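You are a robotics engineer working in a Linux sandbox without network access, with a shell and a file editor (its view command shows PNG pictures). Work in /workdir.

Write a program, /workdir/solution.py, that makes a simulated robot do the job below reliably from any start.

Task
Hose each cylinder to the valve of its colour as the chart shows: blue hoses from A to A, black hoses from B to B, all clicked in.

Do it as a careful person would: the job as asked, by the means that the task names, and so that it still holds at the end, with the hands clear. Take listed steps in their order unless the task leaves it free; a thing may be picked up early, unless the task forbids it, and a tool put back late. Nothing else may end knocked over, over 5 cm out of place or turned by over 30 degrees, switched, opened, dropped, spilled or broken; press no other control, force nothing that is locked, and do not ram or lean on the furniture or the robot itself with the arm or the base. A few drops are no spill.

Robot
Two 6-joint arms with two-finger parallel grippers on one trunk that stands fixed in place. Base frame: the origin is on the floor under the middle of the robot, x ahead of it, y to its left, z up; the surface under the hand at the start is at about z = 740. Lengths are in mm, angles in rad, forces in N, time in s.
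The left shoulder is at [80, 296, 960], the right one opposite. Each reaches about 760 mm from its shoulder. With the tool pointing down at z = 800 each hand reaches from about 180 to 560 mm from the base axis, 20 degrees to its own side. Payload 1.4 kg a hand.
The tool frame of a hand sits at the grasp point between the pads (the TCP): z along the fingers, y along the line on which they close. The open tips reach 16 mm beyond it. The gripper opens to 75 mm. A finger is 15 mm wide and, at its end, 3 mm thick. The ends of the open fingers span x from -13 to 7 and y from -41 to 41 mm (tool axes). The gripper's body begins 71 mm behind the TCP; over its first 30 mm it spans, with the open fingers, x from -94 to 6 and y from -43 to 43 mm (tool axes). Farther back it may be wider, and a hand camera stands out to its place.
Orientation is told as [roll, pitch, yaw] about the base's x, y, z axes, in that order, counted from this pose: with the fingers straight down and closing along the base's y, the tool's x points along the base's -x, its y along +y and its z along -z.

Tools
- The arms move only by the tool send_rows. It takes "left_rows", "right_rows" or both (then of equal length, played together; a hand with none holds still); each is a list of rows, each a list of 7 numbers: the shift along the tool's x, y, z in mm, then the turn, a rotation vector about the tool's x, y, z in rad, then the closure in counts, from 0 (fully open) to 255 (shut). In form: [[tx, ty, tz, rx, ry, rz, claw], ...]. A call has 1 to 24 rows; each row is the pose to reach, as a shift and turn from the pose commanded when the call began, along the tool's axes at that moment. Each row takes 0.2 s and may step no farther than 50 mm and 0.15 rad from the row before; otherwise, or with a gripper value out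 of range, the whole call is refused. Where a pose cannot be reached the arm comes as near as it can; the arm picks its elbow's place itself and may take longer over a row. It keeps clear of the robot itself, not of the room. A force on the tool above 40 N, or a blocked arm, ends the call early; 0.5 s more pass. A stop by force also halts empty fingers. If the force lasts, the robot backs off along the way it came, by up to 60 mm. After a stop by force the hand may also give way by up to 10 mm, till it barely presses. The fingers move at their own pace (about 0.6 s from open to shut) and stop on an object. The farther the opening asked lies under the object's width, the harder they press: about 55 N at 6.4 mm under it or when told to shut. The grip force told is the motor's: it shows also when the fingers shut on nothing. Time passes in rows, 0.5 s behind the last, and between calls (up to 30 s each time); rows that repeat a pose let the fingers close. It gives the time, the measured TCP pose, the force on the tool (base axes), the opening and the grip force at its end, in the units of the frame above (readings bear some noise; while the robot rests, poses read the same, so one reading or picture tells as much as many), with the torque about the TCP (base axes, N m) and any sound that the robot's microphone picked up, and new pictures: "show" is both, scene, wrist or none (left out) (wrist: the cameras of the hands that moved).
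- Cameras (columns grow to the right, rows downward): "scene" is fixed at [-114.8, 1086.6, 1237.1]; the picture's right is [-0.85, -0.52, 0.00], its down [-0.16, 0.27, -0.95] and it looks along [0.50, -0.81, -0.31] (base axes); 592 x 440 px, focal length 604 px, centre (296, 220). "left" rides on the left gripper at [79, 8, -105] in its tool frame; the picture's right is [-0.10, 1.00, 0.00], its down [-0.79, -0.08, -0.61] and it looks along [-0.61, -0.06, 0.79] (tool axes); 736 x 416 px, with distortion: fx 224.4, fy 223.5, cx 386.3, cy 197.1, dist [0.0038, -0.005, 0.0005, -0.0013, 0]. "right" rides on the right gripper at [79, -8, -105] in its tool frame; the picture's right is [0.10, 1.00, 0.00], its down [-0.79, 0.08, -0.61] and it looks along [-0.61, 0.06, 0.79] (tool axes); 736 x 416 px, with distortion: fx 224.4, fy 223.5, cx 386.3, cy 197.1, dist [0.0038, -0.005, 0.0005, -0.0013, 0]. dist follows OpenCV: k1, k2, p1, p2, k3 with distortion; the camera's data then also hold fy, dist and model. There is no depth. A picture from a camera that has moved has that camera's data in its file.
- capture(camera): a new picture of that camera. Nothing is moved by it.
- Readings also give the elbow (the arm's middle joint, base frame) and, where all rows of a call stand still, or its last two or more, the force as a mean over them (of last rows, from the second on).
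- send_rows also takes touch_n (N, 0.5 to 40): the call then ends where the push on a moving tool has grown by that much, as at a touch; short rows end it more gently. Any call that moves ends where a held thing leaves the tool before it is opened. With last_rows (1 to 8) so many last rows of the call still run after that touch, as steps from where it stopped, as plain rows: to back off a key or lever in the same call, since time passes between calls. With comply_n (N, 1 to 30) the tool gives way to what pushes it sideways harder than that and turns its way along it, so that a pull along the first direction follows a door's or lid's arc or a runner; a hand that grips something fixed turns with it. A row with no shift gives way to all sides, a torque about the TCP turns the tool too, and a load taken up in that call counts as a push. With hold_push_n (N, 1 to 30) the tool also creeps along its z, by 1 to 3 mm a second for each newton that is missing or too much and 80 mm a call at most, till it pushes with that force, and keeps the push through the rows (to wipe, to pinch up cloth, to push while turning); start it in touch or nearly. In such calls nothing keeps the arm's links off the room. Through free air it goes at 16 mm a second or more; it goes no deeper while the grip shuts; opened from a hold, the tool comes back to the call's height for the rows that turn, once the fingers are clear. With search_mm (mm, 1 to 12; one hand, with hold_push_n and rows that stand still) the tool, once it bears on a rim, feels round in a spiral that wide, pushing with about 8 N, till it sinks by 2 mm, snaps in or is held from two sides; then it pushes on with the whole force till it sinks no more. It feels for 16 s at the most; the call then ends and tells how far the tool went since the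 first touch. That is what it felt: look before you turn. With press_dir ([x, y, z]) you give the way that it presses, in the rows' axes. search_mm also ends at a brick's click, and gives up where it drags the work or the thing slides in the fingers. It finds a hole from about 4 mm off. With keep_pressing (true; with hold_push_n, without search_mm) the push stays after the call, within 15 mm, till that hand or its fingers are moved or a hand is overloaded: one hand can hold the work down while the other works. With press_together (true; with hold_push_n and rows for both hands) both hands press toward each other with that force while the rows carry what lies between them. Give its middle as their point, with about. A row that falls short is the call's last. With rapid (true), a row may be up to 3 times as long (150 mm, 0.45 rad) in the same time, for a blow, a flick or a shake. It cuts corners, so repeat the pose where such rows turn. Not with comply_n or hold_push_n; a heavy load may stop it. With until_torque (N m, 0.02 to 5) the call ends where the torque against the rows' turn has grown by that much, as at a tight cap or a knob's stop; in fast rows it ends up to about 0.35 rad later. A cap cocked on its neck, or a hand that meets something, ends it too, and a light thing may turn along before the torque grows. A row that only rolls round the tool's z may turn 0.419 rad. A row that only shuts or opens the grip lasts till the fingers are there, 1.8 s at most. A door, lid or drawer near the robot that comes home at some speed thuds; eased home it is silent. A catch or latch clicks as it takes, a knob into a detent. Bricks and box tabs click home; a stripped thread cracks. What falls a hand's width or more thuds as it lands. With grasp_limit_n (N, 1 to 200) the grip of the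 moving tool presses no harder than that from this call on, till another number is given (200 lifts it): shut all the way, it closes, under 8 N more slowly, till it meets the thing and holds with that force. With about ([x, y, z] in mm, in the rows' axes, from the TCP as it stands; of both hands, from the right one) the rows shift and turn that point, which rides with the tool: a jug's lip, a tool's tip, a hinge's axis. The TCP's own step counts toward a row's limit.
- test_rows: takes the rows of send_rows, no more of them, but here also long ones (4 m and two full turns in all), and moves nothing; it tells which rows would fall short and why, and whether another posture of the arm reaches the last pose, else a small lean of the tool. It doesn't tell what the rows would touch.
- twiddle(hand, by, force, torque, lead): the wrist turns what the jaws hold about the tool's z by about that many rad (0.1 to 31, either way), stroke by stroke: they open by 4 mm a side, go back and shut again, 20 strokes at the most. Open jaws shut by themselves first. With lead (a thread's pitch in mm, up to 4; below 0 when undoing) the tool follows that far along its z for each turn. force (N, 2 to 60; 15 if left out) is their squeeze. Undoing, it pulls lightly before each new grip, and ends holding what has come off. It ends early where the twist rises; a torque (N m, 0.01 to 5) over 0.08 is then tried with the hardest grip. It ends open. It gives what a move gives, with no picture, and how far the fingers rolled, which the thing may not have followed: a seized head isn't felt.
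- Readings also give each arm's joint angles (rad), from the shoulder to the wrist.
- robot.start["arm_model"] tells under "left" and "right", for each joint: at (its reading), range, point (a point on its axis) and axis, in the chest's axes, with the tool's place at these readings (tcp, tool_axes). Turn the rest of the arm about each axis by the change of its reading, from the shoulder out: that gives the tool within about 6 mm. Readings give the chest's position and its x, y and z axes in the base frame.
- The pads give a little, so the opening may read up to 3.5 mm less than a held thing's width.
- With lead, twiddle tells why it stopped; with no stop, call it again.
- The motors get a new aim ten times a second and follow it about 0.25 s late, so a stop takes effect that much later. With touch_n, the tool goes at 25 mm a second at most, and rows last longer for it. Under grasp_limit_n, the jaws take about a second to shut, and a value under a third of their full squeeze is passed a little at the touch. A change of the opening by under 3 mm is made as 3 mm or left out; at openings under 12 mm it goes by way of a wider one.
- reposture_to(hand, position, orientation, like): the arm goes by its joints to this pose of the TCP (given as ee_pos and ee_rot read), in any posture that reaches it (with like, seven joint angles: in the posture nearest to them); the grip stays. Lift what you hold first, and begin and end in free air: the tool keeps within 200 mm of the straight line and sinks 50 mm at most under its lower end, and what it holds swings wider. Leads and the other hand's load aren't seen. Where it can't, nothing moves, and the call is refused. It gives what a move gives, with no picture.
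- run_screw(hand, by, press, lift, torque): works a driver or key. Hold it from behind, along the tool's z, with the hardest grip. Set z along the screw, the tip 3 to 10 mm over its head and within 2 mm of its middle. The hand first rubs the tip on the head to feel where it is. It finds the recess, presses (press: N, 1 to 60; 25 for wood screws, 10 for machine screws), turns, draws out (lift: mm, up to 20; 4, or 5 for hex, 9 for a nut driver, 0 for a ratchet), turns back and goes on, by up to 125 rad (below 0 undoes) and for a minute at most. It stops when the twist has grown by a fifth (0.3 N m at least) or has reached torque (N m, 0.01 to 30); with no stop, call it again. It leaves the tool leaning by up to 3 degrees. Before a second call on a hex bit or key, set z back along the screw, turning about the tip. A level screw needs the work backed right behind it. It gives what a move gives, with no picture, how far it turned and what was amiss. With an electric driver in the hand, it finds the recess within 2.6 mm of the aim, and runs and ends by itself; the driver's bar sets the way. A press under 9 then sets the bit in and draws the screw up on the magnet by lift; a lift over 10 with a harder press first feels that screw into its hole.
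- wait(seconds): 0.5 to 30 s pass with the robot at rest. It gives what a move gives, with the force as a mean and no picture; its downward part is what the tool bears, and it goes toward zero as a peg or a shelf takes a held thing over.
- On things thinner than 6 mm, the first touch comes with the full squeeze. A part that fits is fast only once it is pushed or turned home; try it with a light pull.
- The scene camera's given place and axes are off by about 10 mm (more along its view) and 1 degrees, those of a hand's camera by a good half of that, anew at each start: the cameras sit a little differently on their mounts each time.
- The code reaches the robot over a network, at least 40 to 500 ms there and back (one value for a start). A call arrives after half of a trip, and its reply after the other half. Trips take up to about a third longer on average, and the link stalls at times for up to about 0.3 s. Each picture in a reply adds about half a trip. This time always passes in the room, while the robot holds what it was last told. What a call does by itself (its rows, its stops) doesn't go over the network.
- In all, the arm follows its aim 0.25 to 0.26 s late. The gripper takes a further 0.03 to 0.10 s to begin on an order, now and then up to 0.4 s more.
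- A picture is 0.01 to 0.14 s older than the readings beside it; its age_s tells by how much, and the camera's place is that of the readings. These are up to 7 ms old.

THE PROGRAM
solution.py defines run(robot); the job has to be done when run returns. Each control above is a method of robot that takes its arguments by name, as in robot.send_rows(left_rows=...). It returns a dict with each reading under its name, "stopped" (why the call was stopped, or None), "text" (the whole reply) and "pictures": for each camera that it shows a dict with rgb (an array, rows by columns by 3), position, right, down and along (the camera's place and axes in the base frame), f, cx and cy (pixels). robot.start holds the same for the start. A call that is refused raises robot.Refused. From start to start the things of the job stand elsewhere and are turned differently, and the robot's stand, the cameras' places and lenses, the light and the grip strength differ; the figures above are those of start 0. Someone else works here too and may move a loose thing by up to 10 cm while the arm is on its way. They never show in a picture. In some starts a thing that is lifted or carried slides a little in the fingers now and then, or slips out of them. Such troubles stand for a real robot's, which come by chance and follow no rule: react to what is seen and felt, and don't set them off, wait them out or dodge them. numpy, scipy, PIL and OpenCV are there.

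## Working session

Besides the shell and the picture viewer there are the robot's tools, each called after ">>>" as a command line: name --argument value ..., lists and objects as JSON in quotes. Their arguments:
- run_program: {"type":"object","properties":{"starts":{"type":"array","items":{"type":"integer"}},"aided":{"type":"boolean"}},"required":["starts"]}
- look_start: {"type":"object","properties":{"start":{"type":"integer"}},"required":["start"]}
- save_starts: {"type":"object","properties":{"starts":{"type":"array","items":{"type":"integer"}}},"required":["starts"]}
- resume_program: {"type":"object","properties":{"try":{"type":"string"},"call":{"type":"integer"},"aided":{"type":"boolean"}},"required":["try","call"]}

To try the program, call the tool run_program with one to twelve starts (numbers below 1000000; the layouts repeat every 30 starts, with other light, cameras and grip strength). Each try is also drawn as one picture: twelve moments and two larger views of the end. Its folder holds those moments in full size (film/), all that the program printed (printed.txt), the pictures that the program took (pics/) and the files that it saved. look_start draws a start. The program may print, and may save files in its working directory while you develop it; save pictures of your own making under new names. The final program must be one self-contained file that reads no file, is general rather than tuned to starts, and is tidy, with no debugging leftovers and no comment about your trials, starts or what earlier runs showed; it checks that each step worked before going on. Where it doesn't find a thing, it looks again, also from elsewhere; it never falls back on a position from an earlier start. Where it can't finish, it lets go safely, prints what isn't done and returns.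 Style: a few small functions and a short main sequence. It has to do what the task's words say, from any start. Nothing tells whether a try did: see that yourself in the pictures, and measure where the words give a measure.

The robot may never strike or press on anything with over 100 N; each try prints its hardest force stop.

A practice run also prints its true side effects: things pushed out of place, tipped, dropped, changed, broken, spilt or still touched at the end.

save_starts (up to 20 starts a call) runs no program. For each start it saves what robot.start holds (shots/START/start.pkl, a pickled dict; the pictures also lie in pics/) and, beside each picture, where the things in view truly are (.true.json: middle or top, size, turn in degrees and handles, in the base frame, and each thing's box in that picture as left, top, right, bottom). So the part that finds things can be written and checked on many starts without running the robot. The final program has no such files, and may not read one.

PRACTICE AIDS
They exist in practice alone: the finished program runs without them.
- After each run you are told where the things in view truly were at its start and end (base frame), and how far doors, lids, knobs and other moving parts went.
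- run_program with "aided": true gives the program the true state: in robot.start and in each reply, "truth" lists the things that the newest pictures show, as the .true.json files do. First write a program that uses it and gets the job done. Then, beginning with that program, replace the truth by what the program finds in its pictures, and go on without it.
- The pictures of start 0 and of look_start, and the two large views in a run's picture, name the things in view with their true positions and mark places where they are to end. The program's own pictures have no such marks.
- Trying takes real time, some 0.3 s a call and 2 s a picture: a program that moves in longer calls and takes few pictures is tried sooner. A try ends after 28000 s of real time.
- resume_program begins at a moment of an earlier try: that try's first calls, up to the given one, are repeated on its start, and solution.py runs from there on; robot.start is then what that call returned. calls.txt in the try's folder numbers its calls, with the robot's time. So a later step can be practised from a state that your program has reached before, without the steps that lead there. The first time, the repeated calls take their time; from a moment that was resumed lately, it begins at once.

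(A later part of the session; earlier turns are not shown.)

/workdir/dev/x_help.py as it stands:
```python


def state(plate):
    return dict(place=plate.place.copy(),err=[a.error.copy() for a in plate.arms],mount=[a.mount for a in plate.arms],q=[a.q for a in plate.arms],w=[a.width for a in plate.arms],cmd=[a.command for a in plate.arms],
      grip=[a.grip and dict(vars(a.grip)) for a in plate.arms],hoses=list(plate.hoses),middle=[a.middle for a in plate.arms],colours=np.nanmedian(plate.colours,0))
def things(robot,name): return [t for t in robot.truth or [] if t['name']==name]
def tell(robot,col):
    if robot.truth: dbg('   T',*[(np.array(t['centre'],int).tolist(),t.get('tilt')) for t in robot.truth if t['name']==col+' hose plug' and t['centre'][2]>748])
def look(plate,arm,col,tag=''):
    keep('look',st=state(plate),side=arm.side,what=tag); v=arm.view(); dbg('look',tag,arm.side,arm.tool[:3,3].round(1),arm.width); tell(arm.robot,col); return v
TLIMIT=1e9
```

```bash
cd /workdir/runs; for d in 041_*; do echo == $d; grep -v '  plug \|   T \|standing' $d/notes.txt | cut -c1-250; done
```

```text
== 041_start32
[41 73s] plate [397.431 -19.368 778.011   0.017] 0.77 17 [np.float64(-0.2109375), np.float64(0.359375)]
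[41 73s] colours [[0.95, 0.24, 0.18], [0.73, 0.67, 0.15], [0.36, 0.83, 0.42]] [[0.74, 0.66, 0.12], [0.36, 0.84, 0.41], [0.94, 0.27, 0.21]]
[41 73s] plan (5, 3) [[0, -90, 17], [0, 90, 17]] (8, 6) [[0, -90, 17], [102, 115, 17]] (1, 11) [[7, -65, 17], [0, 90, 17]] (0, 10) [[0, -90, 17], [294, 75, 17]] (9, 7) [[316, -55, 17], [10, 65, 17]] (4, 2) [[68, -110, 17], [219, 85, 17]]
[41 73s] STEP (5, 3) black []
[55 92s] pick right [ 287. -285.  747.] miss [-0.6  0.8 -2.7] 13.6 [-0.1  0.4  1.2]
[56 94s] STEP (5, 3) black ['right']
[76 135s] take left [220.3   0.8 742.4] axis [ 0.141  0.188 -0.972] miss [-1.29  1.05  0.29 -0.   -0.   -0.  ] 11.8
[76 135s] STEP (5, 3) black ['left', 'right']
[101 157s] drag left [ 1  2  5  9 10 11] [11.6 -3.2  0.7] 3.0:[11.4 -3.1  0.7] 3.5:[10.5 -2.8  0.7] 4.0:[ 6.8 -1.5  0.7] 4.0:[ 4.1 -0.8  0.7] 4.0:[ 2.4 -0.3  0.9] 4.0:[-1.6  0.2  0.3] 4.0:[-1.5  0.1  0.6] 4.5:[-1.5  0.1  0.6] upright 3.6
[117 170s] drag right [ 3  6  7 10 11] [10.1  1.8 -0.4] 3.0:[ 9.9  1.7 -0.4] 3.5:[ 8.2  1.1 -0.4] 3.5:[ 6.6  0.7 -0.2] 3.5:[ 1.2  0.8 -0.5] 3.5:[ 1.2  0.3 -0.8] 4.0:[ 1.2  0.7 -0.7] upright 3.1
[118 172s] pulse left 1.7 [ 0.1  1.  -2.8] [ 0.8  0.6 -4.5] [0.5 0.2 8.1] False
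[120 176s] pulse left 5.5 [ 1.5  0.1 -4.2] [ 1.8 -0.  -3.8] [0.5 0.2 8.7] False
[122 181s]   >> heard: snap
[122 181s] pulse left -2.0 [ 0.7  0.5 -4.4] [ 0.4  0.3 -8.8] [ 0.4 -1.   5.5] True
[124 184s]   >> heard: snap
[124 184s] pulse right 1.7 [ 2.   1.5 -3.5] [ 2.3  1.9 -8.7] [2.3 0.8 4.1] True
[130 193s] DONE (5, 3) True
[130 193s] STEP (8, 6) blue []
[143 217s] pick left [293. 203. 747.] miss [-0.6 -0.4 -2.8] 13.6 [-0.6  0.3  1.8]
[144 219s] STEP (8, 6) blue ['left']
[144 219s] TIGHT travel left 1.27 22.82
[150 241s] TIGHT travel right 19.57 23.2
[164 262s] take right [276.3   3.4 743.1] axis [-0.119 -0.191 -0.974] miss [-1.21 -0.95  0.24  0.01  0.    0.  ] 0.0
[166 265s] MISHAP the fingers missed the free plug
[166 265s] STEP (8, 6) blue ['left']
[171 280s] TIGHT travel right 18.85 23.2
[182 297s] take right [269.3   6.5 741.3] axis [-0.185 -0.186 -0.965] miss [-0.35  0.01 -0.52 -0.   -0.   -0.  ] 12.6
[182 297s] STEP (8, 6) blue ['left', 'right']
[205 320s] drag left [0 1 2 4 8] [11.  -6.  -1.5] 3.0:[11.  -5.9 -1.6] 3.5:[ 8.8 -4.1 -1.6] 3.5:[ 6.1 -2.4 -1.5] 3.5:[ 0.4  1.2 -1.6] 3.5:[-0.3  0.2 -1.4] 4.0:[-0.3  0.1 -1.4] 4.5:[-0.3  0.1 -1.3] upright -0.3
[219 334s] drag left [0 1 2 4 8] [ 5.1 -2.4 -1.3] 3.0:[ 3.  -0.  -1.8] 3.0:[ 2.9 -0.1 -2.1] 3.5:[ 2.8 -0.1 -2. ] 4.0:[ 2.7 -0.1 -1.9] upright 3.6
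[237 349s] drag right [ 2  6  9 10] [10.6 -2.8  1.8] 3.0:[10.9 -2.9  1.7] 3.5:[ 7.9 -2.   1.5] 3.5:[ 6.5 -1.6  1.5] 4.0:[ 3.5 -0.7  1.3] 4.0:[-1.   0.3  1.3] 4.0:[-4.7 -0.6  1.6] 4.0:[-7.7  0.2  1.4] upright 4.9
[238 351s]   >> heard: snap
[238 351s] pulse left 1.7 [ 4.2 -0.7 -4.8] [  4.4  -1.3 -10.6] [-1.4  0.3  4.9] True
[240 355s] pulse right 1.7 [-4.7 -0.7 -3.2] [-4.8 -0.8 -6. ] [-2.3  0.3  7.4] False
[242 359s] pulse right 5.5 [-2.7  0.1 -5.8] [-2.6 -0.5 -5.3] [ 1.5 -1.9  8.7] False
[244 364s]   >> heard: snap
[244 364s] pulse right -2.0 [-4.  -0.6 -6.1] [ -5.5  -0.3 -10.2] [-1.2  1.7  4.1] True
[250 373s] DONE (8, 6) True
cpu 20
== 041_start36
[46 87s] plate [459.588  15.962 777.719  -0.024] 1.0 20 [np.float64(-0.703125), np.float64(1.359375)]
[46 87s] colours [[0.96, 0.21, 0.17], [0.77, 0.63, 0.1], [0.35, 0.84, 0.42]] [[0.76, 0.64, 0.09], [0.34, 0.85, 0.41], [0.96, 0.23, 0.18]]
[46 87s] plan (5, 3) [[0, -90, 17], [0, 90, 17]] (0, 10) [[0, -90, 17], [0, 85, 17]] (9, 7) [[36, -55, 17], [7, 65, 17]] (8, 6) [[0, -85, 17], [414, 95, 17]] (1, 11) [[184, -40, 17], [7, 65, 17]] (4, 2) [[110, -100, 17], [202, 40, 17]]
[46 87s] STEP (5, 3) black []
[58 107s] pick right [ 305. -203.  747.] miss [ 0.5  0.1 -4.1] 13.7 [0.6 0.  1.2]
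[59 109s] STEP (5, 3) black ['right']
[77 151s] take left [281.6  -3.9 743.1] axis [ 0.157  0.19  -0.969] miss [-0.93  0.43  0.84 -0.01 -0.    0.  ] 11.4
[77 151s] STEP (5, 3) black ['left', 'right']
[104 180s] drag left [ 0  1  2  4  5  8  9 10] [11.9 -1.6  2.8] 3.0:[11.8 -1.6  2.8] 3.5:[10.8 -1.3  2.8] 4.0:[ 7.6 -0.6  2.9] 4.0:[ 4.6 -0.   2.9] 4.0:[1.2 0.  2.8] 4.0:[-1.7 -0.   2.8] 4.0:[-2.4  0.1  2.9] 4.5:[-3.9  0.2  3.3] 4.5:[-6.9 -0.2  2.7] 
[120 197s] drag right [ 3  6  7 11] [ 9.7  0.8 -0.1] 3.0:[ 9.4  0.7 -0.1] 3.5:[ 7.4  0.2 -0.1] 3.5:[ 4.7 -0.2  0.1] 3.5:[-0.1  0.5 -0.3] 3.5:[-0.3  0.3 -0.3] 4.0:[ 0.2  0.5 -0.5] upright 4.4
[121 199s] pulse left 1.7 [-5.5  0.  -2.6] [-3.9 -1.  -3.5] [-0.7 -0.2  6. ] False
[123 204s] pulse left 5.5 [-3.2 -1.3 -3. ] [-3.1 -1.1 -2.6] [ 1.4  0.6 10.1] False
[125 208s] pulse left -2.0 [-4.1 -0.1 -3.7] [-3.4 -0.6 -4.6] [-3.1 -0.2  8.5] False
[127 212s] pulse left 9.0 [-2.6 -0.7 -2.5] [-2.5 -0.8 -2.2] [1.2 1.  8.5] False
[129 217s] pulse left -5.5 [-2.7 -0.2 -3.6] [-2.7  0.3 -5.4] [-0.8 -0.4  7.5] False
[149 240s] drag left [ 0  1  2  4  5  8  9 10] [ 7.5 -2.   2.4] 3.0:[ 7.2 -1.8  2.4] 3.5:[ 5.7 -1.1  2.3] 3.5:[ 4.1 -0.5  2.3] 3.5:[2.  0.  2.3] 3.5:[-0.6  0.2  2.4] 3.5:[-3.8 -0.2  1.9] 3.5:[-6.7  0.4  1.9] upright 4.6
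[150 242s] pulse left 1.7 [-3.2 -1.2 -2.1] [ 0.4 -1.5 -3.1] [-0.5 -0.1  6.7] False
[152 246s] pulse left 5.5 [ 2.4 -1.7 -2.7] [ 4.1 -1.2 -2.8] [ 3.5 -1.3  7.2] False
[154 251s] pulse left -2.0 [ 4.2 -1.2 -3.6] [ 5.7 -1.7 -3.6] [0.2 1.2 9.7] False
[156 255s] pulse left 9.0 [ 5.8 -1.8 -3. ] [ 8.4 -1.2 -4.8] [ 1.1 -1.   8.3] False
[158 260s] pulse left -5.5 [ 8.2 -0.5 -5.1] [ 8.  -0.3 -4.9] [-2.1  1.3  9.2] False
[172 278s] drag left [ 0  1  2  4  8  9 10] [ 6.4 -3.9 -3.4] 3.0:[ 5.8 -3.  -3.4] 3.5:[ 1.2  0.4 -3.3] 3.5:[-3.6 -0.2 -3.7]? 3.5:[-6.4  0.1 -3.7]? upright 0.6
[186 295s] drag left [ 0  1  2  4  8  9 10] [ 5.3 -2.8 -3.3] 3.0:[ 4.4 -1.9 -3.3] 3.5:[-1.   1.8 -3.3] 3.5:[-5.8 -2.4 -3.6]? 3.5:[-7.8  0.7 -3.7]? upright 0.4
[206 317s] drag left [ 0  1  2  4  8  9 10] [ 6.9 -2.2 -3.4] 3.0:[ 6.7 -1.6 -3.4] 3.5:[ 4.7  0.1 -3.4] 3.5:[ 0.2  2.  -3.4] 3.5:[-1.6  1.5 -3.4]? 3.5:[-3.5  1.5 -3.7]? 3.5:[-4.1  1.5 -3.7]? 4.0:[-6.3  1.2 -3.7]? upright 0.3
[220 335s] drag left [ 0  1  2  4  8  9 10] [ 5.2 -6.4 -3.3] 3.0:[ 5.1 -5.4 -3.4] 3.5:[-0.2  1.  -3.3] 3.5:[-5.6 -2.6 -3.5]? 3.5:[-9.7  0.2 -3.6]? upright 0.8
[222 338s] MISHAP the left plug did not find its hole
Traceback (most recent call last):
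  File "solution.py", line 1170, in run
    try: _run(REC[0])
         ~~~~^^^^^^^^
  File "solution.py", line 1122, in run
    ok = connect(plate, hose, stances)
  File "solution.py", line 1100, in connect
    return plug_in(plate, hose, stances)
  File "solution.py", line 1081, in plug_in
    end.find_hole()
    ~~~~~~~~~~~~~^^
  File "solution.py", line 1021, in find_hole
    raise Mishap("the " + self.arm.side + " plug did not find its hole")
<run_path>.Mishap: the left plug did not find its hole

cpu 19
== 041_start39
[46 82s] plate [498.864 -18.325 777.596   0.008] 0.82 19 [np.float64(-0.5390625), np.float64(0.6796875)]
[46 82s] colours [[0.94, 0.25, 0.23], [0.73, 0.66, 0.15], [0.31, 0.82, 0.48]] [[0.73, 0.66, 0.14], [0.3, 0.83, 0.48], [0.94, 0.25, 0.23]]
[46 82s] plan (5, 3) [[0, -90, 17], [0, 90, 17]] (0, 10) [[0, -90, 17], [0, 85, 17]] (9, 7) [[37, -55, 17], [8, 65, 17]] (8, 6) [[0, -90, 17], [418, 95, 17]] (1, 11) [[183, -40, 17], [8, 65, 17]] (4, 2) [[109, -100, 17], [193, 40, 17]]
[46 82s] STEP (5, 3) black []
[57 98s] pick right [ 426. -313.  747.] miss [-2.3  2.   4. ] 11.9 [-0.9  0.3  2.9]
[59 101s] MISHAP the plug was not where it had been seen
[59 101s] STEP (5, 3) black []
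[74 125s] pick right [ 363. -310.  747.] miss [-0.5 -0.1 -3.4] 13.5 [-0.1  1.   0.8]
[75 127s] STEP (5, 3) black ['right']
[93 166s] take left [318.2  -4.1 742.5] axis [ 0.13   0.192 -0.973] miss [-1.43  0.16 -0.17 -0.   -0.    0.  ] 11.6
[93 166s] STEP (5, 3) black ['left', 'right']
[120 191s] drag left [0 1 2 4 5 8 9] [11.3 -0.9  1.6] 3.0:[11.1 -0.8  1.6] 3.5:[10.6 -0.7  1.8] 4.0:[ 7.7 -0.1  1.6] 4.0:[3.1 0.1 1.6] 4.0:[0.6 0.1 1.9] 4.0:[-1.8 -0.   3. ] 4.0:[-5.7  0.1  2.4] 4.0:[-5.6  0.1  2.5] 4.5:[-5.7  0.1  2.5] upright 3.8
[138 207s] drag right [ 3  7 11] [7.9 2.  0.1] 3.0:[7.7 2.  0.2] 3.5:[2.6 0.4 1. ] 3.5:[-2.9  1.   1.5] 3.5:[-3.8  1.2  1.6] 4.0:[-2.8  1.   1. ] 4.5:[-2.9  1.   1.1] 5.0:[-3.2  1.1  1.2] upright 2.0
[160 228s] drag right [ 3  7 11] [10.5 -4.5  0.1] 3.0:[ 7.6 -2.7  0.4] 3.0:[ 6.6 -2.3  0.6] 3.5:[ 5.  -1.6  0.8] 3.5:[ 3.6 -1.1  1. ] 3.5:[-1.4  0.8  0.9] 3.5:[-2.7  1.   1.1] 4.0:[-2.3  0.9  0.7] 4.5:[-2.4  1.   0.7] upright 2.3
[178 245s] drag right [ 3  7 11] [ 9.4 -2.2  0. ] 3.0:[ 7.5 -1.1  0.3] 3.0:[ 5.2 -0.2  0.6] 3.0:[4.1 0.  0.8] 3.5:[-0.9  0.7  1. ] 3.5:[-1.1  0.8  1.1] 4.0:[-1.5  0.9  1.3] upright 2.0
[200 266s] drag right [ 3  7 11] [ 9.2 -2.4  0.1] 3.0:[ 8.1 -2.2  0.2] 3.5:[ 5.6 -2.2  0.5] 3.5:[ 5.3 -2.1  0.6] 4.0:[-0.8  0.6  0.5] 4.0:[-2.5  0.9  1.1] 4.0:[-2.   0.8  1. ] 4.5:[-2.4  0.9  1.2] 5.0:[-2.1  0.8  0.8] upright 2.2
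[202 269s] MISHAP the right plug did not find its hole
Traceback (most recent call last):
  File "solution.py", line 1170, in run
    try: _run(REC[0])
         ~~~~^^^^^^^^
  File "solution.py", line 1122, in run
    ok = connect(plate, hose, stances)
  File "solution.py", line 1100, in connect
    return plug_in(plate, hose, stances)
  File "solution.py", line 1075, in plug_in
    end.find_hole()
    ~~~~~~~~~~~~~^^
  File "solution.py", line 1021, in find_hole
    raise Mishap("the " + self.arm.side + " plug did not find its hole")
<run_path>.Mishap: the right plug did not find its hole

cpu 20
== 041_start42
[43 76s] plate [489.773 131.4   777.967   0.017] 0.97 17 [np.float64(0.2421875), np.float64(1.4609375)]
[43 76s] colours [[0.95, 0.24, 0.21], [0.75, 0.65, 0.13], [0.33, 0.83, 0.45]] [[0.75, 0.65, 0.11], [0.33, 0.83, 0.45], [0.93, 0.28, 0.25]]
[43 76s] plan (8, 6) [[0, -80, 17], [5, 70, 17]] (5, 3) [[176, -70, 17], [0, 90, 17]] (0, 10) [[0, -85, 17], [181, 60, 8]] (1, 11) [[179, -40, 17], [2, 75, 17]] (9, 7) [[323, -55, 17], [10, 65, 17]] (4, 2) [[126, -65, 17], [203, 40, 17]]
[43 76s] STEP (8, 6) blue []
[58 95s] pinch left [557. 574. 756.] [0.9 3.1 2.1] 4.2 [2.2 0.9 0.6]
[63 104s] STEP (8, 6) blue []
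[79 125s] pinch left [417. 586. 756.] [1.8 1.5 6.1] 4.5 [-1.6 -1.5  0.9]
[84 132s] STEP (8, 6) blue []
[100 154s] pinch left [474. 519. 756.] [1.7 0.7 2.4] 5.2 [-1.  -0.6 -0.4]
[105 163s] STEP (8, 6) blue []
[116 179s] pick left [317. 557. 747.] miss [-0.4 -0.2 -1.5] 13.6 [-1.1 -0.5  0.9]
[117 181s] STEP (8, 6) blue ['left']
[139 223s] take right [330.4   8.2 735.1] axis [-0.129 -0.202 -0.971] miss [ 4.64 -3.96 -1.23  0.02  0.02  0.01] 4.9
[141 226s] MISHAP the fingers missed the free plug
[141 226s] STEP (8, 6) blue ['left']
[152 249s] MISHAP the free plug was not seen
[152 249s] STEP (8, 6) blue ['left']
[163 272s] MISHAP the free plug was not seen
[163 272s] STEP (8, 6) blue ['left']
[169 294s] STEP (8, 6) blue []
[181 312s] pinch left [300. 472. 756.] [ 5.1 -4.9  8. ] 0.0 [-0.7 -1.8  6.2]
[183 315s] STEP (8, 6) blue []
[195 333s] pinch left [295. 460. 756.] [-5.1 -9.7  6.4] 4.2 [-4.3  0.1 12.7]
[200 343s] STEP (8, 6) blue []
[213 361s] pinch left [300. 471. 756.] [ 0.5 -0.4  1.5] 4.9 [ 0.6 -0.2  0.7]
[218 372s] STEP (8, 6) blue []
[232 392s] pick left [373. 358. 747.] miss [-0.  -0.2  6.3] 11.9 [0.4 0.6 4.9]
[234 395s] MISHAP the plug was not where it had been seen
[234 395s] STEP (8, 6) blue []
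[245 414s] pick left [375. 357. 747.] miss [-0.2 -0.2  6.2] 11.9 [-1.5  0.4  5. ]
[247 417s] MISHAP the plug was not where it had been seen
[247 417s] STEP (8, 6) blue []
[258 435s] pick left [375. 358. 747.] miss [-0.7 -0.6  6.3] 11.9 [-0.6 -0.3  4.1]
[260 438s] MISHAP the plug was not where it had been seen
Traceback (most recent call last):
  File "solution.py", line 1170, in run
    try: _run(REC[0])
         ~~~~^^^^^^^^
  File "solution.py", line 1122, in run
    ok = connect(plate, hose, stances)
  File "solution.py", line 1115, in connect
    raise Mishap("a " + colour + " hose could not be fitted")
<run_path>.Mishap: a blue hose could not be fitted

cpu 26
```

```bash
cd /workdir/dev; wc -l *.py | tail -60; cat all.sh; cat a_geom.py b_kin.py
```

```text
    27 e3.py
    16 e30.py
     9 e31.py
    18 e32.py
    19 e4.py
    16 e5.py
    30 e6.py
    68 e7.py
    19 e8.py
    51 e9.py
   126 e_plugs.py
   142 f_fetch.py
    79 g_take.py
    22 h0.py
   183 h_insert.py
    39 i_main.py
     1 model.py
    79 old_plugs.py
    28 restore.py
    60 ring0.py
    17 t1.py
    11 t10.py
    13 t11.py
    19 t12.py
    26 t13.py
    12 t14.py
    22 t15.py
    16 t16.py
    16 t17.py
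    44 t18.py
    28 t19.py
    25 t2.py
    16 t20.py
    31 t21.py
    19 t22.py
    13 t23.py
     5 t24.py
    11 t25.py
    15 t26.py
     9 t27.py
    43 t3.py
    19 t30.py
    20 t31.py
    22 t32.py
    19 t33.py
    12 t34.py
    18 t35.py
     7 t36.py
    15 t4.py
    38 t5.py
    14 t6.py
    22 t7.py
    33 t8.py
    20 t9.py
    29 view.py
    11 x_help.py
     1 x_lim.py
    12 x_state.py
    35 z_dev.py
  2971 total
#!/bin/bash
cd /workdir/dev; ./build.sh a_geom.py b_kin.py c_arm.py d_plate.py e_plugs.py f_fetch.py g_take.py h_insert.py i_main.py x_help.py "$@"
from itertools import permutations

import cv2
import numpy as np
from scipy.spatial.transform import Rotation

UP = np.array([0.0, 0.0, 1.0])
DOWN = np.diag([-1.0, 1.0, -1.0, 1.0])


# ---------------------------------------------------------------- geometry

def unit(v):
    v = np.asarray(v, float)
    return v / np.maximum(np.linalg.norm(v, axis=-1, keepdims=True), 1e-9)


def norm(v):
    return np.linalg.norm(v, axis=-1)


def wrap(angle):
    return (angle + np.pi) % (2 * np.pi) - np.pi


def pose(R=np.eye(3), p=(0, 0, 0)):
    """Homogeneous transform(s) from rotation matrices and positions."""
    R, p = np.asarray(R, float), np.asarray(p, float)
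    T = np.zeros(np.broadcast_shapes(R.shape[:-2], p.shape[:-1]) + (4, 4))
    T[..., :3, :3], T[..., :3, 3], T[..., 3, 3] = R, p, 1
    return T


def shift(*p):
    return pose(p=p if len(p) == 3 else p[0])


def turn(axis, angle):
    """Rotation(s) about the x, y or z axis (0, 1, 2)."""
    angle = np.asarray(angle, float)
    T = pose(p=np.zeros(angle.shape + (3,)))
    i, j = (axis + 1) % 3, (axis + 2) % 3
    T[..., i, i] = T[..., j, j] = np.cos(angle)
    T[..., j, i], T[..., i, j] = np.sin(angle), -np.sin(angle)
    return T


def twist(v):
    """Transform from a shift v[:3] and a rotation vector v[3:]."""
    return pose(cv2.Rodrigues(np.array(v[3:6], float))[0], v[:3])


def untwist(T):
    return np.r_[T[:3, 3], Rotation.from_matrix(T[:3, :3]).as_rotvec()]


def inv(T):
    return np.linalg.inv(T)


def apply(T, points):
    return np.asarray(points, float) @ np.swapaxes(T[..., :3, :3], -1, -2) + (
        T[..., None, :3, 3] if T.ndim > 2 else T[:3, 3])


def aim(p, yaw=0.0, lean=0.0):
    """Tool at p, its camera behind it as seen along yaw, the fingers leaning forward by lean."""
    return shift(p) @ turn(2, yaw) @ turn(1, -np.asarray(lean)) @ DOWN


def between(A, B, step=40.0, angle=0.12):
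    """Poses on the straight way from A (left out) to B."""
    d = untwist(inv(A) @ B)
    n = int(max(norm(d[:3]) / step, norm(d[3:]) / angle)) + 1
    return [A @ twist(d * k / n) for k in range(1, n + 1)]


def choices(*values):
    """All combinations of the values, as one array for each."""
    return [g.ravel() for g in np.meshgrid(*values)]


def fit(residual, x, rounds=6, soft=2.0, eps=1e-4):
    """Robust Gauss-Newton; the residuals are in standard deviations."""
    x = np.array(x, float)
    for _ in range(rounds):
        r = residual(x)
        J = np.stack([(residual(x + eps * e) - r) / eps for e in np.eye(len(x))], 1)
        w = np.ones(len(r))
        for _ in range(4):
            d = np.linalg.lstsq(J * w[:, None], -r * w, rcond=None)[0]
            w = (1 + ((r + J @ d) / soft) ** 2) ** -0.5
        x += d
        if np.abs(J @ d).max() < 0.02:
            break
    return x


class View:
    """A picture and the pose T of its camera."""

    def __init__(self, picture, T):
        self.rgb, self.T = picture["rgb"].astype(np.float32), T
        self.K = np.array([[picture["f"], 0, picture["cx"] - 0.5],
                           [0, picture.get("fy", picture["f"]), picture["cy"] - 0.5], [0, 0, 1]])
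        self.dist = np.array(picture.get("dist", np.zeros(5)), float)
        self.size = np.array(self.rgb.shape[1::-1])

    def pixel(self, c):
        """Pixels of points given in the camera's axes."""
        x, y = np.moveaxis(c[..., :2] / np.maximum(c[..., 2:], 1e-3), -1, 0)
        r2 = np.minimum(x * x + y * y, 5.0)
        k1, k2, p1, p2, k3 = self.dist
        g = 1 + r2 * (k1 + r2 * (k2 + r2 * k3))
        u = x * g + 2 * p1 * x * y + p2 * (r2 + 2 * x * x)
        v = y * g + 2 * p2 * x * y + p1 * (r2 + 2 * y * y)
        return np.stack([u, v], -1) * np.diag(self.K)[:2] + self.K[:2, 2]

    def project(self, points, T=None):
        return self.pixel(apply(inv(self.T if T is None else T), points))

    def inside(self, px, rim=0):
        return ((px >= rim) & (px <= self.size - 1 - rim)).all(-1)

    def rays(self, px):
        n = cv2.undistortPoints(np.array(px, float).reshape(-1, 1, 2), self.K, self.dist)[:, 0]
        return unit(np.c_[n, np.ones(len(n))] @ self.T[:3, :3].T)

    def hit(self, px, z):
        d = self.rays(px)
        return self.T[:3, 3] + d * (z - self.T[2, 3]) / d[:, 2:]

    def sample(self, points, image=None):
        return sample(self.rgb if image is None else image, self.project(points))


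def blur(image, sigma):
    return cv2.GaussianBlur(image, (0, 0), sigma)


def sample(image, px):
    """Bilinear values of an image at an array of pixels; zero outside it."""
    flat = np.clip(px, -9, 9999).reshape(-1, 2).astype(np.float32)
    grid = np.resize(flat, (-(-len(flat) // 1024), 1024, 2))
    out = cv2.remap(image, grid, None, cv2.INTER_LINEAR).reshape((-1,) + image.shape[2:])
    return out[:len(flat)].reshape(px.shape[:-1] + image.shape[2:])


# ---------------------------------------------------------------- kinematics

SHOULDER_OUT, UPPER_ARM, FOREARM, WRIST = 20.0, 264.0, 252.24, 74.0
FLANGE = shift(-44.0, 0, -166.3) @ DOWN
LIMITS = np.array([[-2.5, 2.5], [-1.53, 2.05], [-1.5, 1.24], [-2.86, 0.2], [-1.53, 1.53], [-2.05, 2.05]])


def frames(base, q):
    """Frames at the shoulder, the elbow, the two wrist joints and the tool."""
    q = np.moveaxis(np.asarray(q, float), -1, 0)
    shoulder = shift(base) @ turn(2, q[0]) @ shift(SHOULDER_OUT, 0, 0) @ turn(1, q[1])
    elbow = shoulder @ shift(0, 0, UPPER_ARM) @ turn(1, q[2])
    wrist = elbow @ shift(FOREARM, 0, 0) @ turn(1, q[3])
    hand = wrist @ shift(0, 0, -WRIST) @ turn(0, q[4]) @ turn(2, q[5])
    return shoulder, elbow, wrist, hand, hand @ FLANGE


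def joints(base, T):
    """Joint angles for tool pose(s); the farther out of reach, the more the elbow comes out beyond its limit."""
    hand = shift(-base) @ T @ inv(FLANGE)
    heading = np.arctan2(hand[..., 1, 3], hand[..., 0, 3])
    M = turn(2, -heading) @ hand
    pitch = np.arctan2(M[..., 0, 2], M[..., 2, 2])
    r = M[..., 0, 3] - SHOULDER_OUT + WRIST * np.sin(pitch)
    z = M[..., 2, 3] + WRIST * np.cos(pitch)
    stretch = (r * r + z * z - UPPER_ARM ** 2 - FOREARM ** 2) / (2 * UPPER_ARM * FOREARM)
    bend = np.arccos(np.clip(stretch, -1, 1))
    lift = np.arctan2(r, z) - np.arctan2(FOREARM * np.sin(bend), UPPER_ARM + FOREARM * np.cos(bend))
    elbow = bend - np.pi / 2
    return np.stack([heading, lift, elbow - 2 * np.maximum(stretch - 1, 0), pitch - lift - elbow,
                     -np.arcsin(np.clip(M[..., 1, 2], -1, 1)), np.arctan2(M[..., 1, 0], M[..., 1, 1])], -1)


def slack(q):
    """How far the joint nearest to a limit is from it."""
    return np.minimum(q - LIMITS[:, 0], LIMITS[:, 1] - q).min(-1)
```

```bash
cd /workdir/dev; cat c_arm.py
```

```text
# Balls (x, y, z, radius) that cover an arm, in the frames of the elbow, the wrist and the tool.
ELBOW_BALLS = np.array([[115, 0, 0, 48], [185, 0, 0, 48]])
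WRIST_BALLS = np.array([[0, 0, 0, 48], [0, 0, -70, 35], [36, 0, -70, 35], [73, 0, -70, 35]])
TOOL_BALLS = np.array([[-44, 0, -166, 35], [-44, 0, -120, 38], [-75, 30, -85, 20], [-75, -30, -85, 20],
                       [-15, 30, -85, 20], [-15, -30, -85, 20], [-85, 40, -62, 8], [-85, -40, -62, 8],
                       [-20, 0, -35, 26], [0, 0, 0, 14], [45, 0, -122, 10], [90, 0, -116, 18]])
RADII = np.r_[ELBOW_BALLS, WRIST_BALLS, TOOL_BALLS][:, 3]
TRUNK = np.array([[[-500, -500, 800], [155, 500, 910]], [[20, 250, 900], [125, 345, 1010]], [[20, -345, 900], [125, -250, 1010]]])


class Mishap(Exception):
    """A step did not work."""


class Arm:
    """One arm; poses are true ones, as far as the calibration knows them."""

    def __init__(self, robot, side):
        self.robot, self.side, self.other = robot, side, None
        self.sign = 1 if side == "left" else -1
        self.base = np.array(robot.start["arm_model"][side]["point"][0]) * [1, 1, 0] + robot.start["chest position"]
        self.error = np.zeros(12)  # six joint offsets, then the camera's shift and turn on its mount
        self.claw, self.grip, self.middle = 0, None, 0.0
        self.note(robot.start)
        self.command = self.read
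        picture = robot.start["pictures"][side]
        axes = Rotation.from_matrix(np.transpose([picture[k] for k in ("right", "down", "along")]))
        self.mount = inv(self.read) @ pose(axes.as_matrix(), picture["position"])

    def note(self, reply):
        self.reply = reply
        axes = Rotation.from_euler("xyz", reply[self.side + "_ee_rot"]).as_matrix()
        self.read = pose(axes, reply[self.side + "_ee_pos"]) @ DOWN
        self.q = joints(self.base, self.read)
        self.width = reply[self.side + "_grip_width"]
        self.force = np.array(reply[self.side + "_wrist_force"])

    def tool_at(self, q, error=None):
        error = self.error if error is None else error
        return frames(self.base, q + error[:6])[-1]

    def eye(self, error=None):
        """The camera's pose in the tool frame."""
        return twist((self.error if error is None else error)[6:]) @ self.mount

    @property
    def tool(self):
        return self.tool_at(self.q)

    def joints_for(self, T):
        return joints(self.base, T) - self.error[:6]

    def as_read(self, T):
        return frames(self.base, np.clip(self.joints_for(T), *LIMITS.T))[-1]

    def heading(self, p):
        return np.arctan2(p[1] - self.base[1], p[0] - self.base[0])

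    def balls(self, T):
        elbow, wrist = frames(self.base, np.clip(joints(self.base, T), *LIMITS.T))[1:3]
        return np.concatenate([apply(elbow, ELBOW_BALLS[:, :3]), apply(wrist, WRIST_BALLS[:, :3]), apply(T, TOOL_BALLS[:, :3])], -2)

    def room(self, T, boxes=(), other=None):
        """Millimetres left at pose(s) T to the other arm, the trunk and the boxes; a joint limit counts alike."""
        mine, theirs = self.balls(T), self.other.balls(self.other.tool if other is None else other)
        gaps = [(norm(mine[..., None, :] - theirs) - RADII).min(-1)]
        gaps += [norm(mine - np.clip(mine, *box)) for box in (*TRUNK, *boxes)]
        return np.minimum((np.min(gaps, 0) - RADII).min(-1), 200 * slack(self.joints_for(T)))

    def view(self):
        return View(self.robot.capture(camera=self.side)["pictures"][self.side], self.tool @ self.eye())

    def find_middle(self, views):
        """Where along the tool's y the camera sees the middle between the open fingers, dark in all its pictures."""
        still = np.log(np.percentile([view.rgb.max(-1) for view in views], 85, 0) + 5).astype(np.float32)
        y, z = np.meshgrid(np.arange(36, 52, 0.25), np.arange(-4, 12))
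        left, right = (np.diff(sample(still, views[0].project(np.dstack([0 * y + 7, s * y, z]), self.eye()))).argmax(1)
                       for s in (1, -1))
        self.middle = np.clip(np.mean(left - right) / 8, -2.5, 2.5)

    def line(self, *goals, step=40.0, angle=0.12):
        poses = [self.command]
        for T in goals:
            poses += between(poses[-1], self.as_read(T), step, angle)
        return poses[1:] + poses[-1:]

    def move(self, *goals, step=40.0, angle=0.12, **options):
        """Straight moves through the goals."""
        return drive({self: self.line(*goals, step=step, angle=angle)}, **options)

    def arc(self, stops):
        """Poses through the stops along which all joints turn evenly."""
        q = np.clip(self.joints_for(np.array(stops)), *LIMITS.T)
        return self.tool_at(np.concatenate([np.linspace(a, b, int(abs(b - a).max() * 150) + 2) for a, b in zip(q, q[1:])]))

    def travel(self, goal, boxes, step=35.0):
        """Goes to a far pose, over the top where the direct way has too little room."""
        start, best = self.tool, None
        enough = min(25, *self.room(np.array([start, goal]), boxes) - 3)
        for a, b in ((0, 0), (50, 0), (0, 50), (50, 50), (110, 50), (50, 110), (110, 110), (170, 110), (110, 170)):
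            path = self.arc([start, shift(0, 0, a) @ start, shift(0, 0, b) @ goal, goal])
            room = min(self.room(path[::4], boxes).min(), enough)
            if best is None or room > best[0]:
                best = room, path
        if best[0] < enough: dbg('TIGHT travel', self.side, best[0], enough)
        poses = [self.command]
        for T in self.as_read(best[1]):
            d = untwist(inv(poses[-1]) @ T)
            if norm(d[:3]) > step or norm(d[3:]) > step / 300:
                poses += between(poses[-1], T, 48, 0.14)
        return drive({self: poses[1:] + between(poses[-1], self.as_read(goal)) + [self.as_read(goal)]})

    def best_of(self, poses, cost, boxes, least=10):
        """Index of the cheapest pose that has room, or None; each row of poses has to have room as a whole."""
        room = self.room(poses, boxes).reshape(len(poses), -1).min(1)
        cost = np.where(room > least, cost - np.minimum(room, least + 25), np.inf)
        return cost.argmin() if np.isfinite(cost.min()) else None

    def near(self, T, boxes, least=15):
        """The pose nearest to T that has room."""
        x, y, z, lean, roll = choices(*[(0, -30, 30, -60, 60, -100, 100)] * 2, (0, -25, 25, -50, 50), (0, -0.2, 0.2), (0, -0.2, 0.2))
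        poses = shift(np.c_[x, y, z]) @ T @ turn(1, lean) @ turn(0, roll)
        best = self.best_of(poses, 2 * norm(np.c_[x, y, z, 200 * lean, 250 * roll]), boxes, least)
        if best is None:
            raise Mishap("the " + self.side + " hand has no room where it has to go")
        return poses[best]

    def settle(self, goal, within=0.7, tries=4):
        """Takes out what the soft joints leave between the goal and the tool."""
        for _ in range(tries):
            miss = untwist(inv(self.tool) @ goal)
            if norm(miss[:3]) < within and norm(miss[3:]) < 0.02:
                break
            target = self.command @ twist(miss)
            drive({self: between(self.command, target) + [target]})

    def open(self, width):
        self.claw = int(np.clip(round(255 * (1 - width / 75)), 0, 255))
        drive({self: [self.command] * 2})


def drive(plan, **options):
    """Plays each arm's poses (as the readings count them); tells whether the call was stopped."""
    length = max(map(len, plan.values()))
    for start in range(0, length, 24):
        part = {arm: [poses[k * len(poses) // length] for k in range(start, min(start + 24, length))]
                for arm, poses in plan.items()}
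        rows = {arm.side + "_rows": [[*map(float, untwist(inv(arm.command) @ T)), arm.claw] for T in poses]
                for arm, poses in part.items()}
        reply = next(iter(plan)).robot.send_rows(**rows, **options)
        cut = bool(reply["stopped"]) or "out of reach" in reply["text"]
        for arm, poses in part.items():
            arm.note(reply)
            arm.other.note(reply)
            arm.command = arm.read if cut else poses[-1]
        for arm in (arm, arm.other):
            if arm.grip and arm.width < 9:
                arm.grip = None
                raise Mishap("a plug slipped out of the " + arm.side + " hand")
        if cut:
            return True
    return False


def make_arms(robot):
    left, right = Arm(robot, "left"), Arm(robot, "right")
    left.other, right.other = right, left
    return left, right
```

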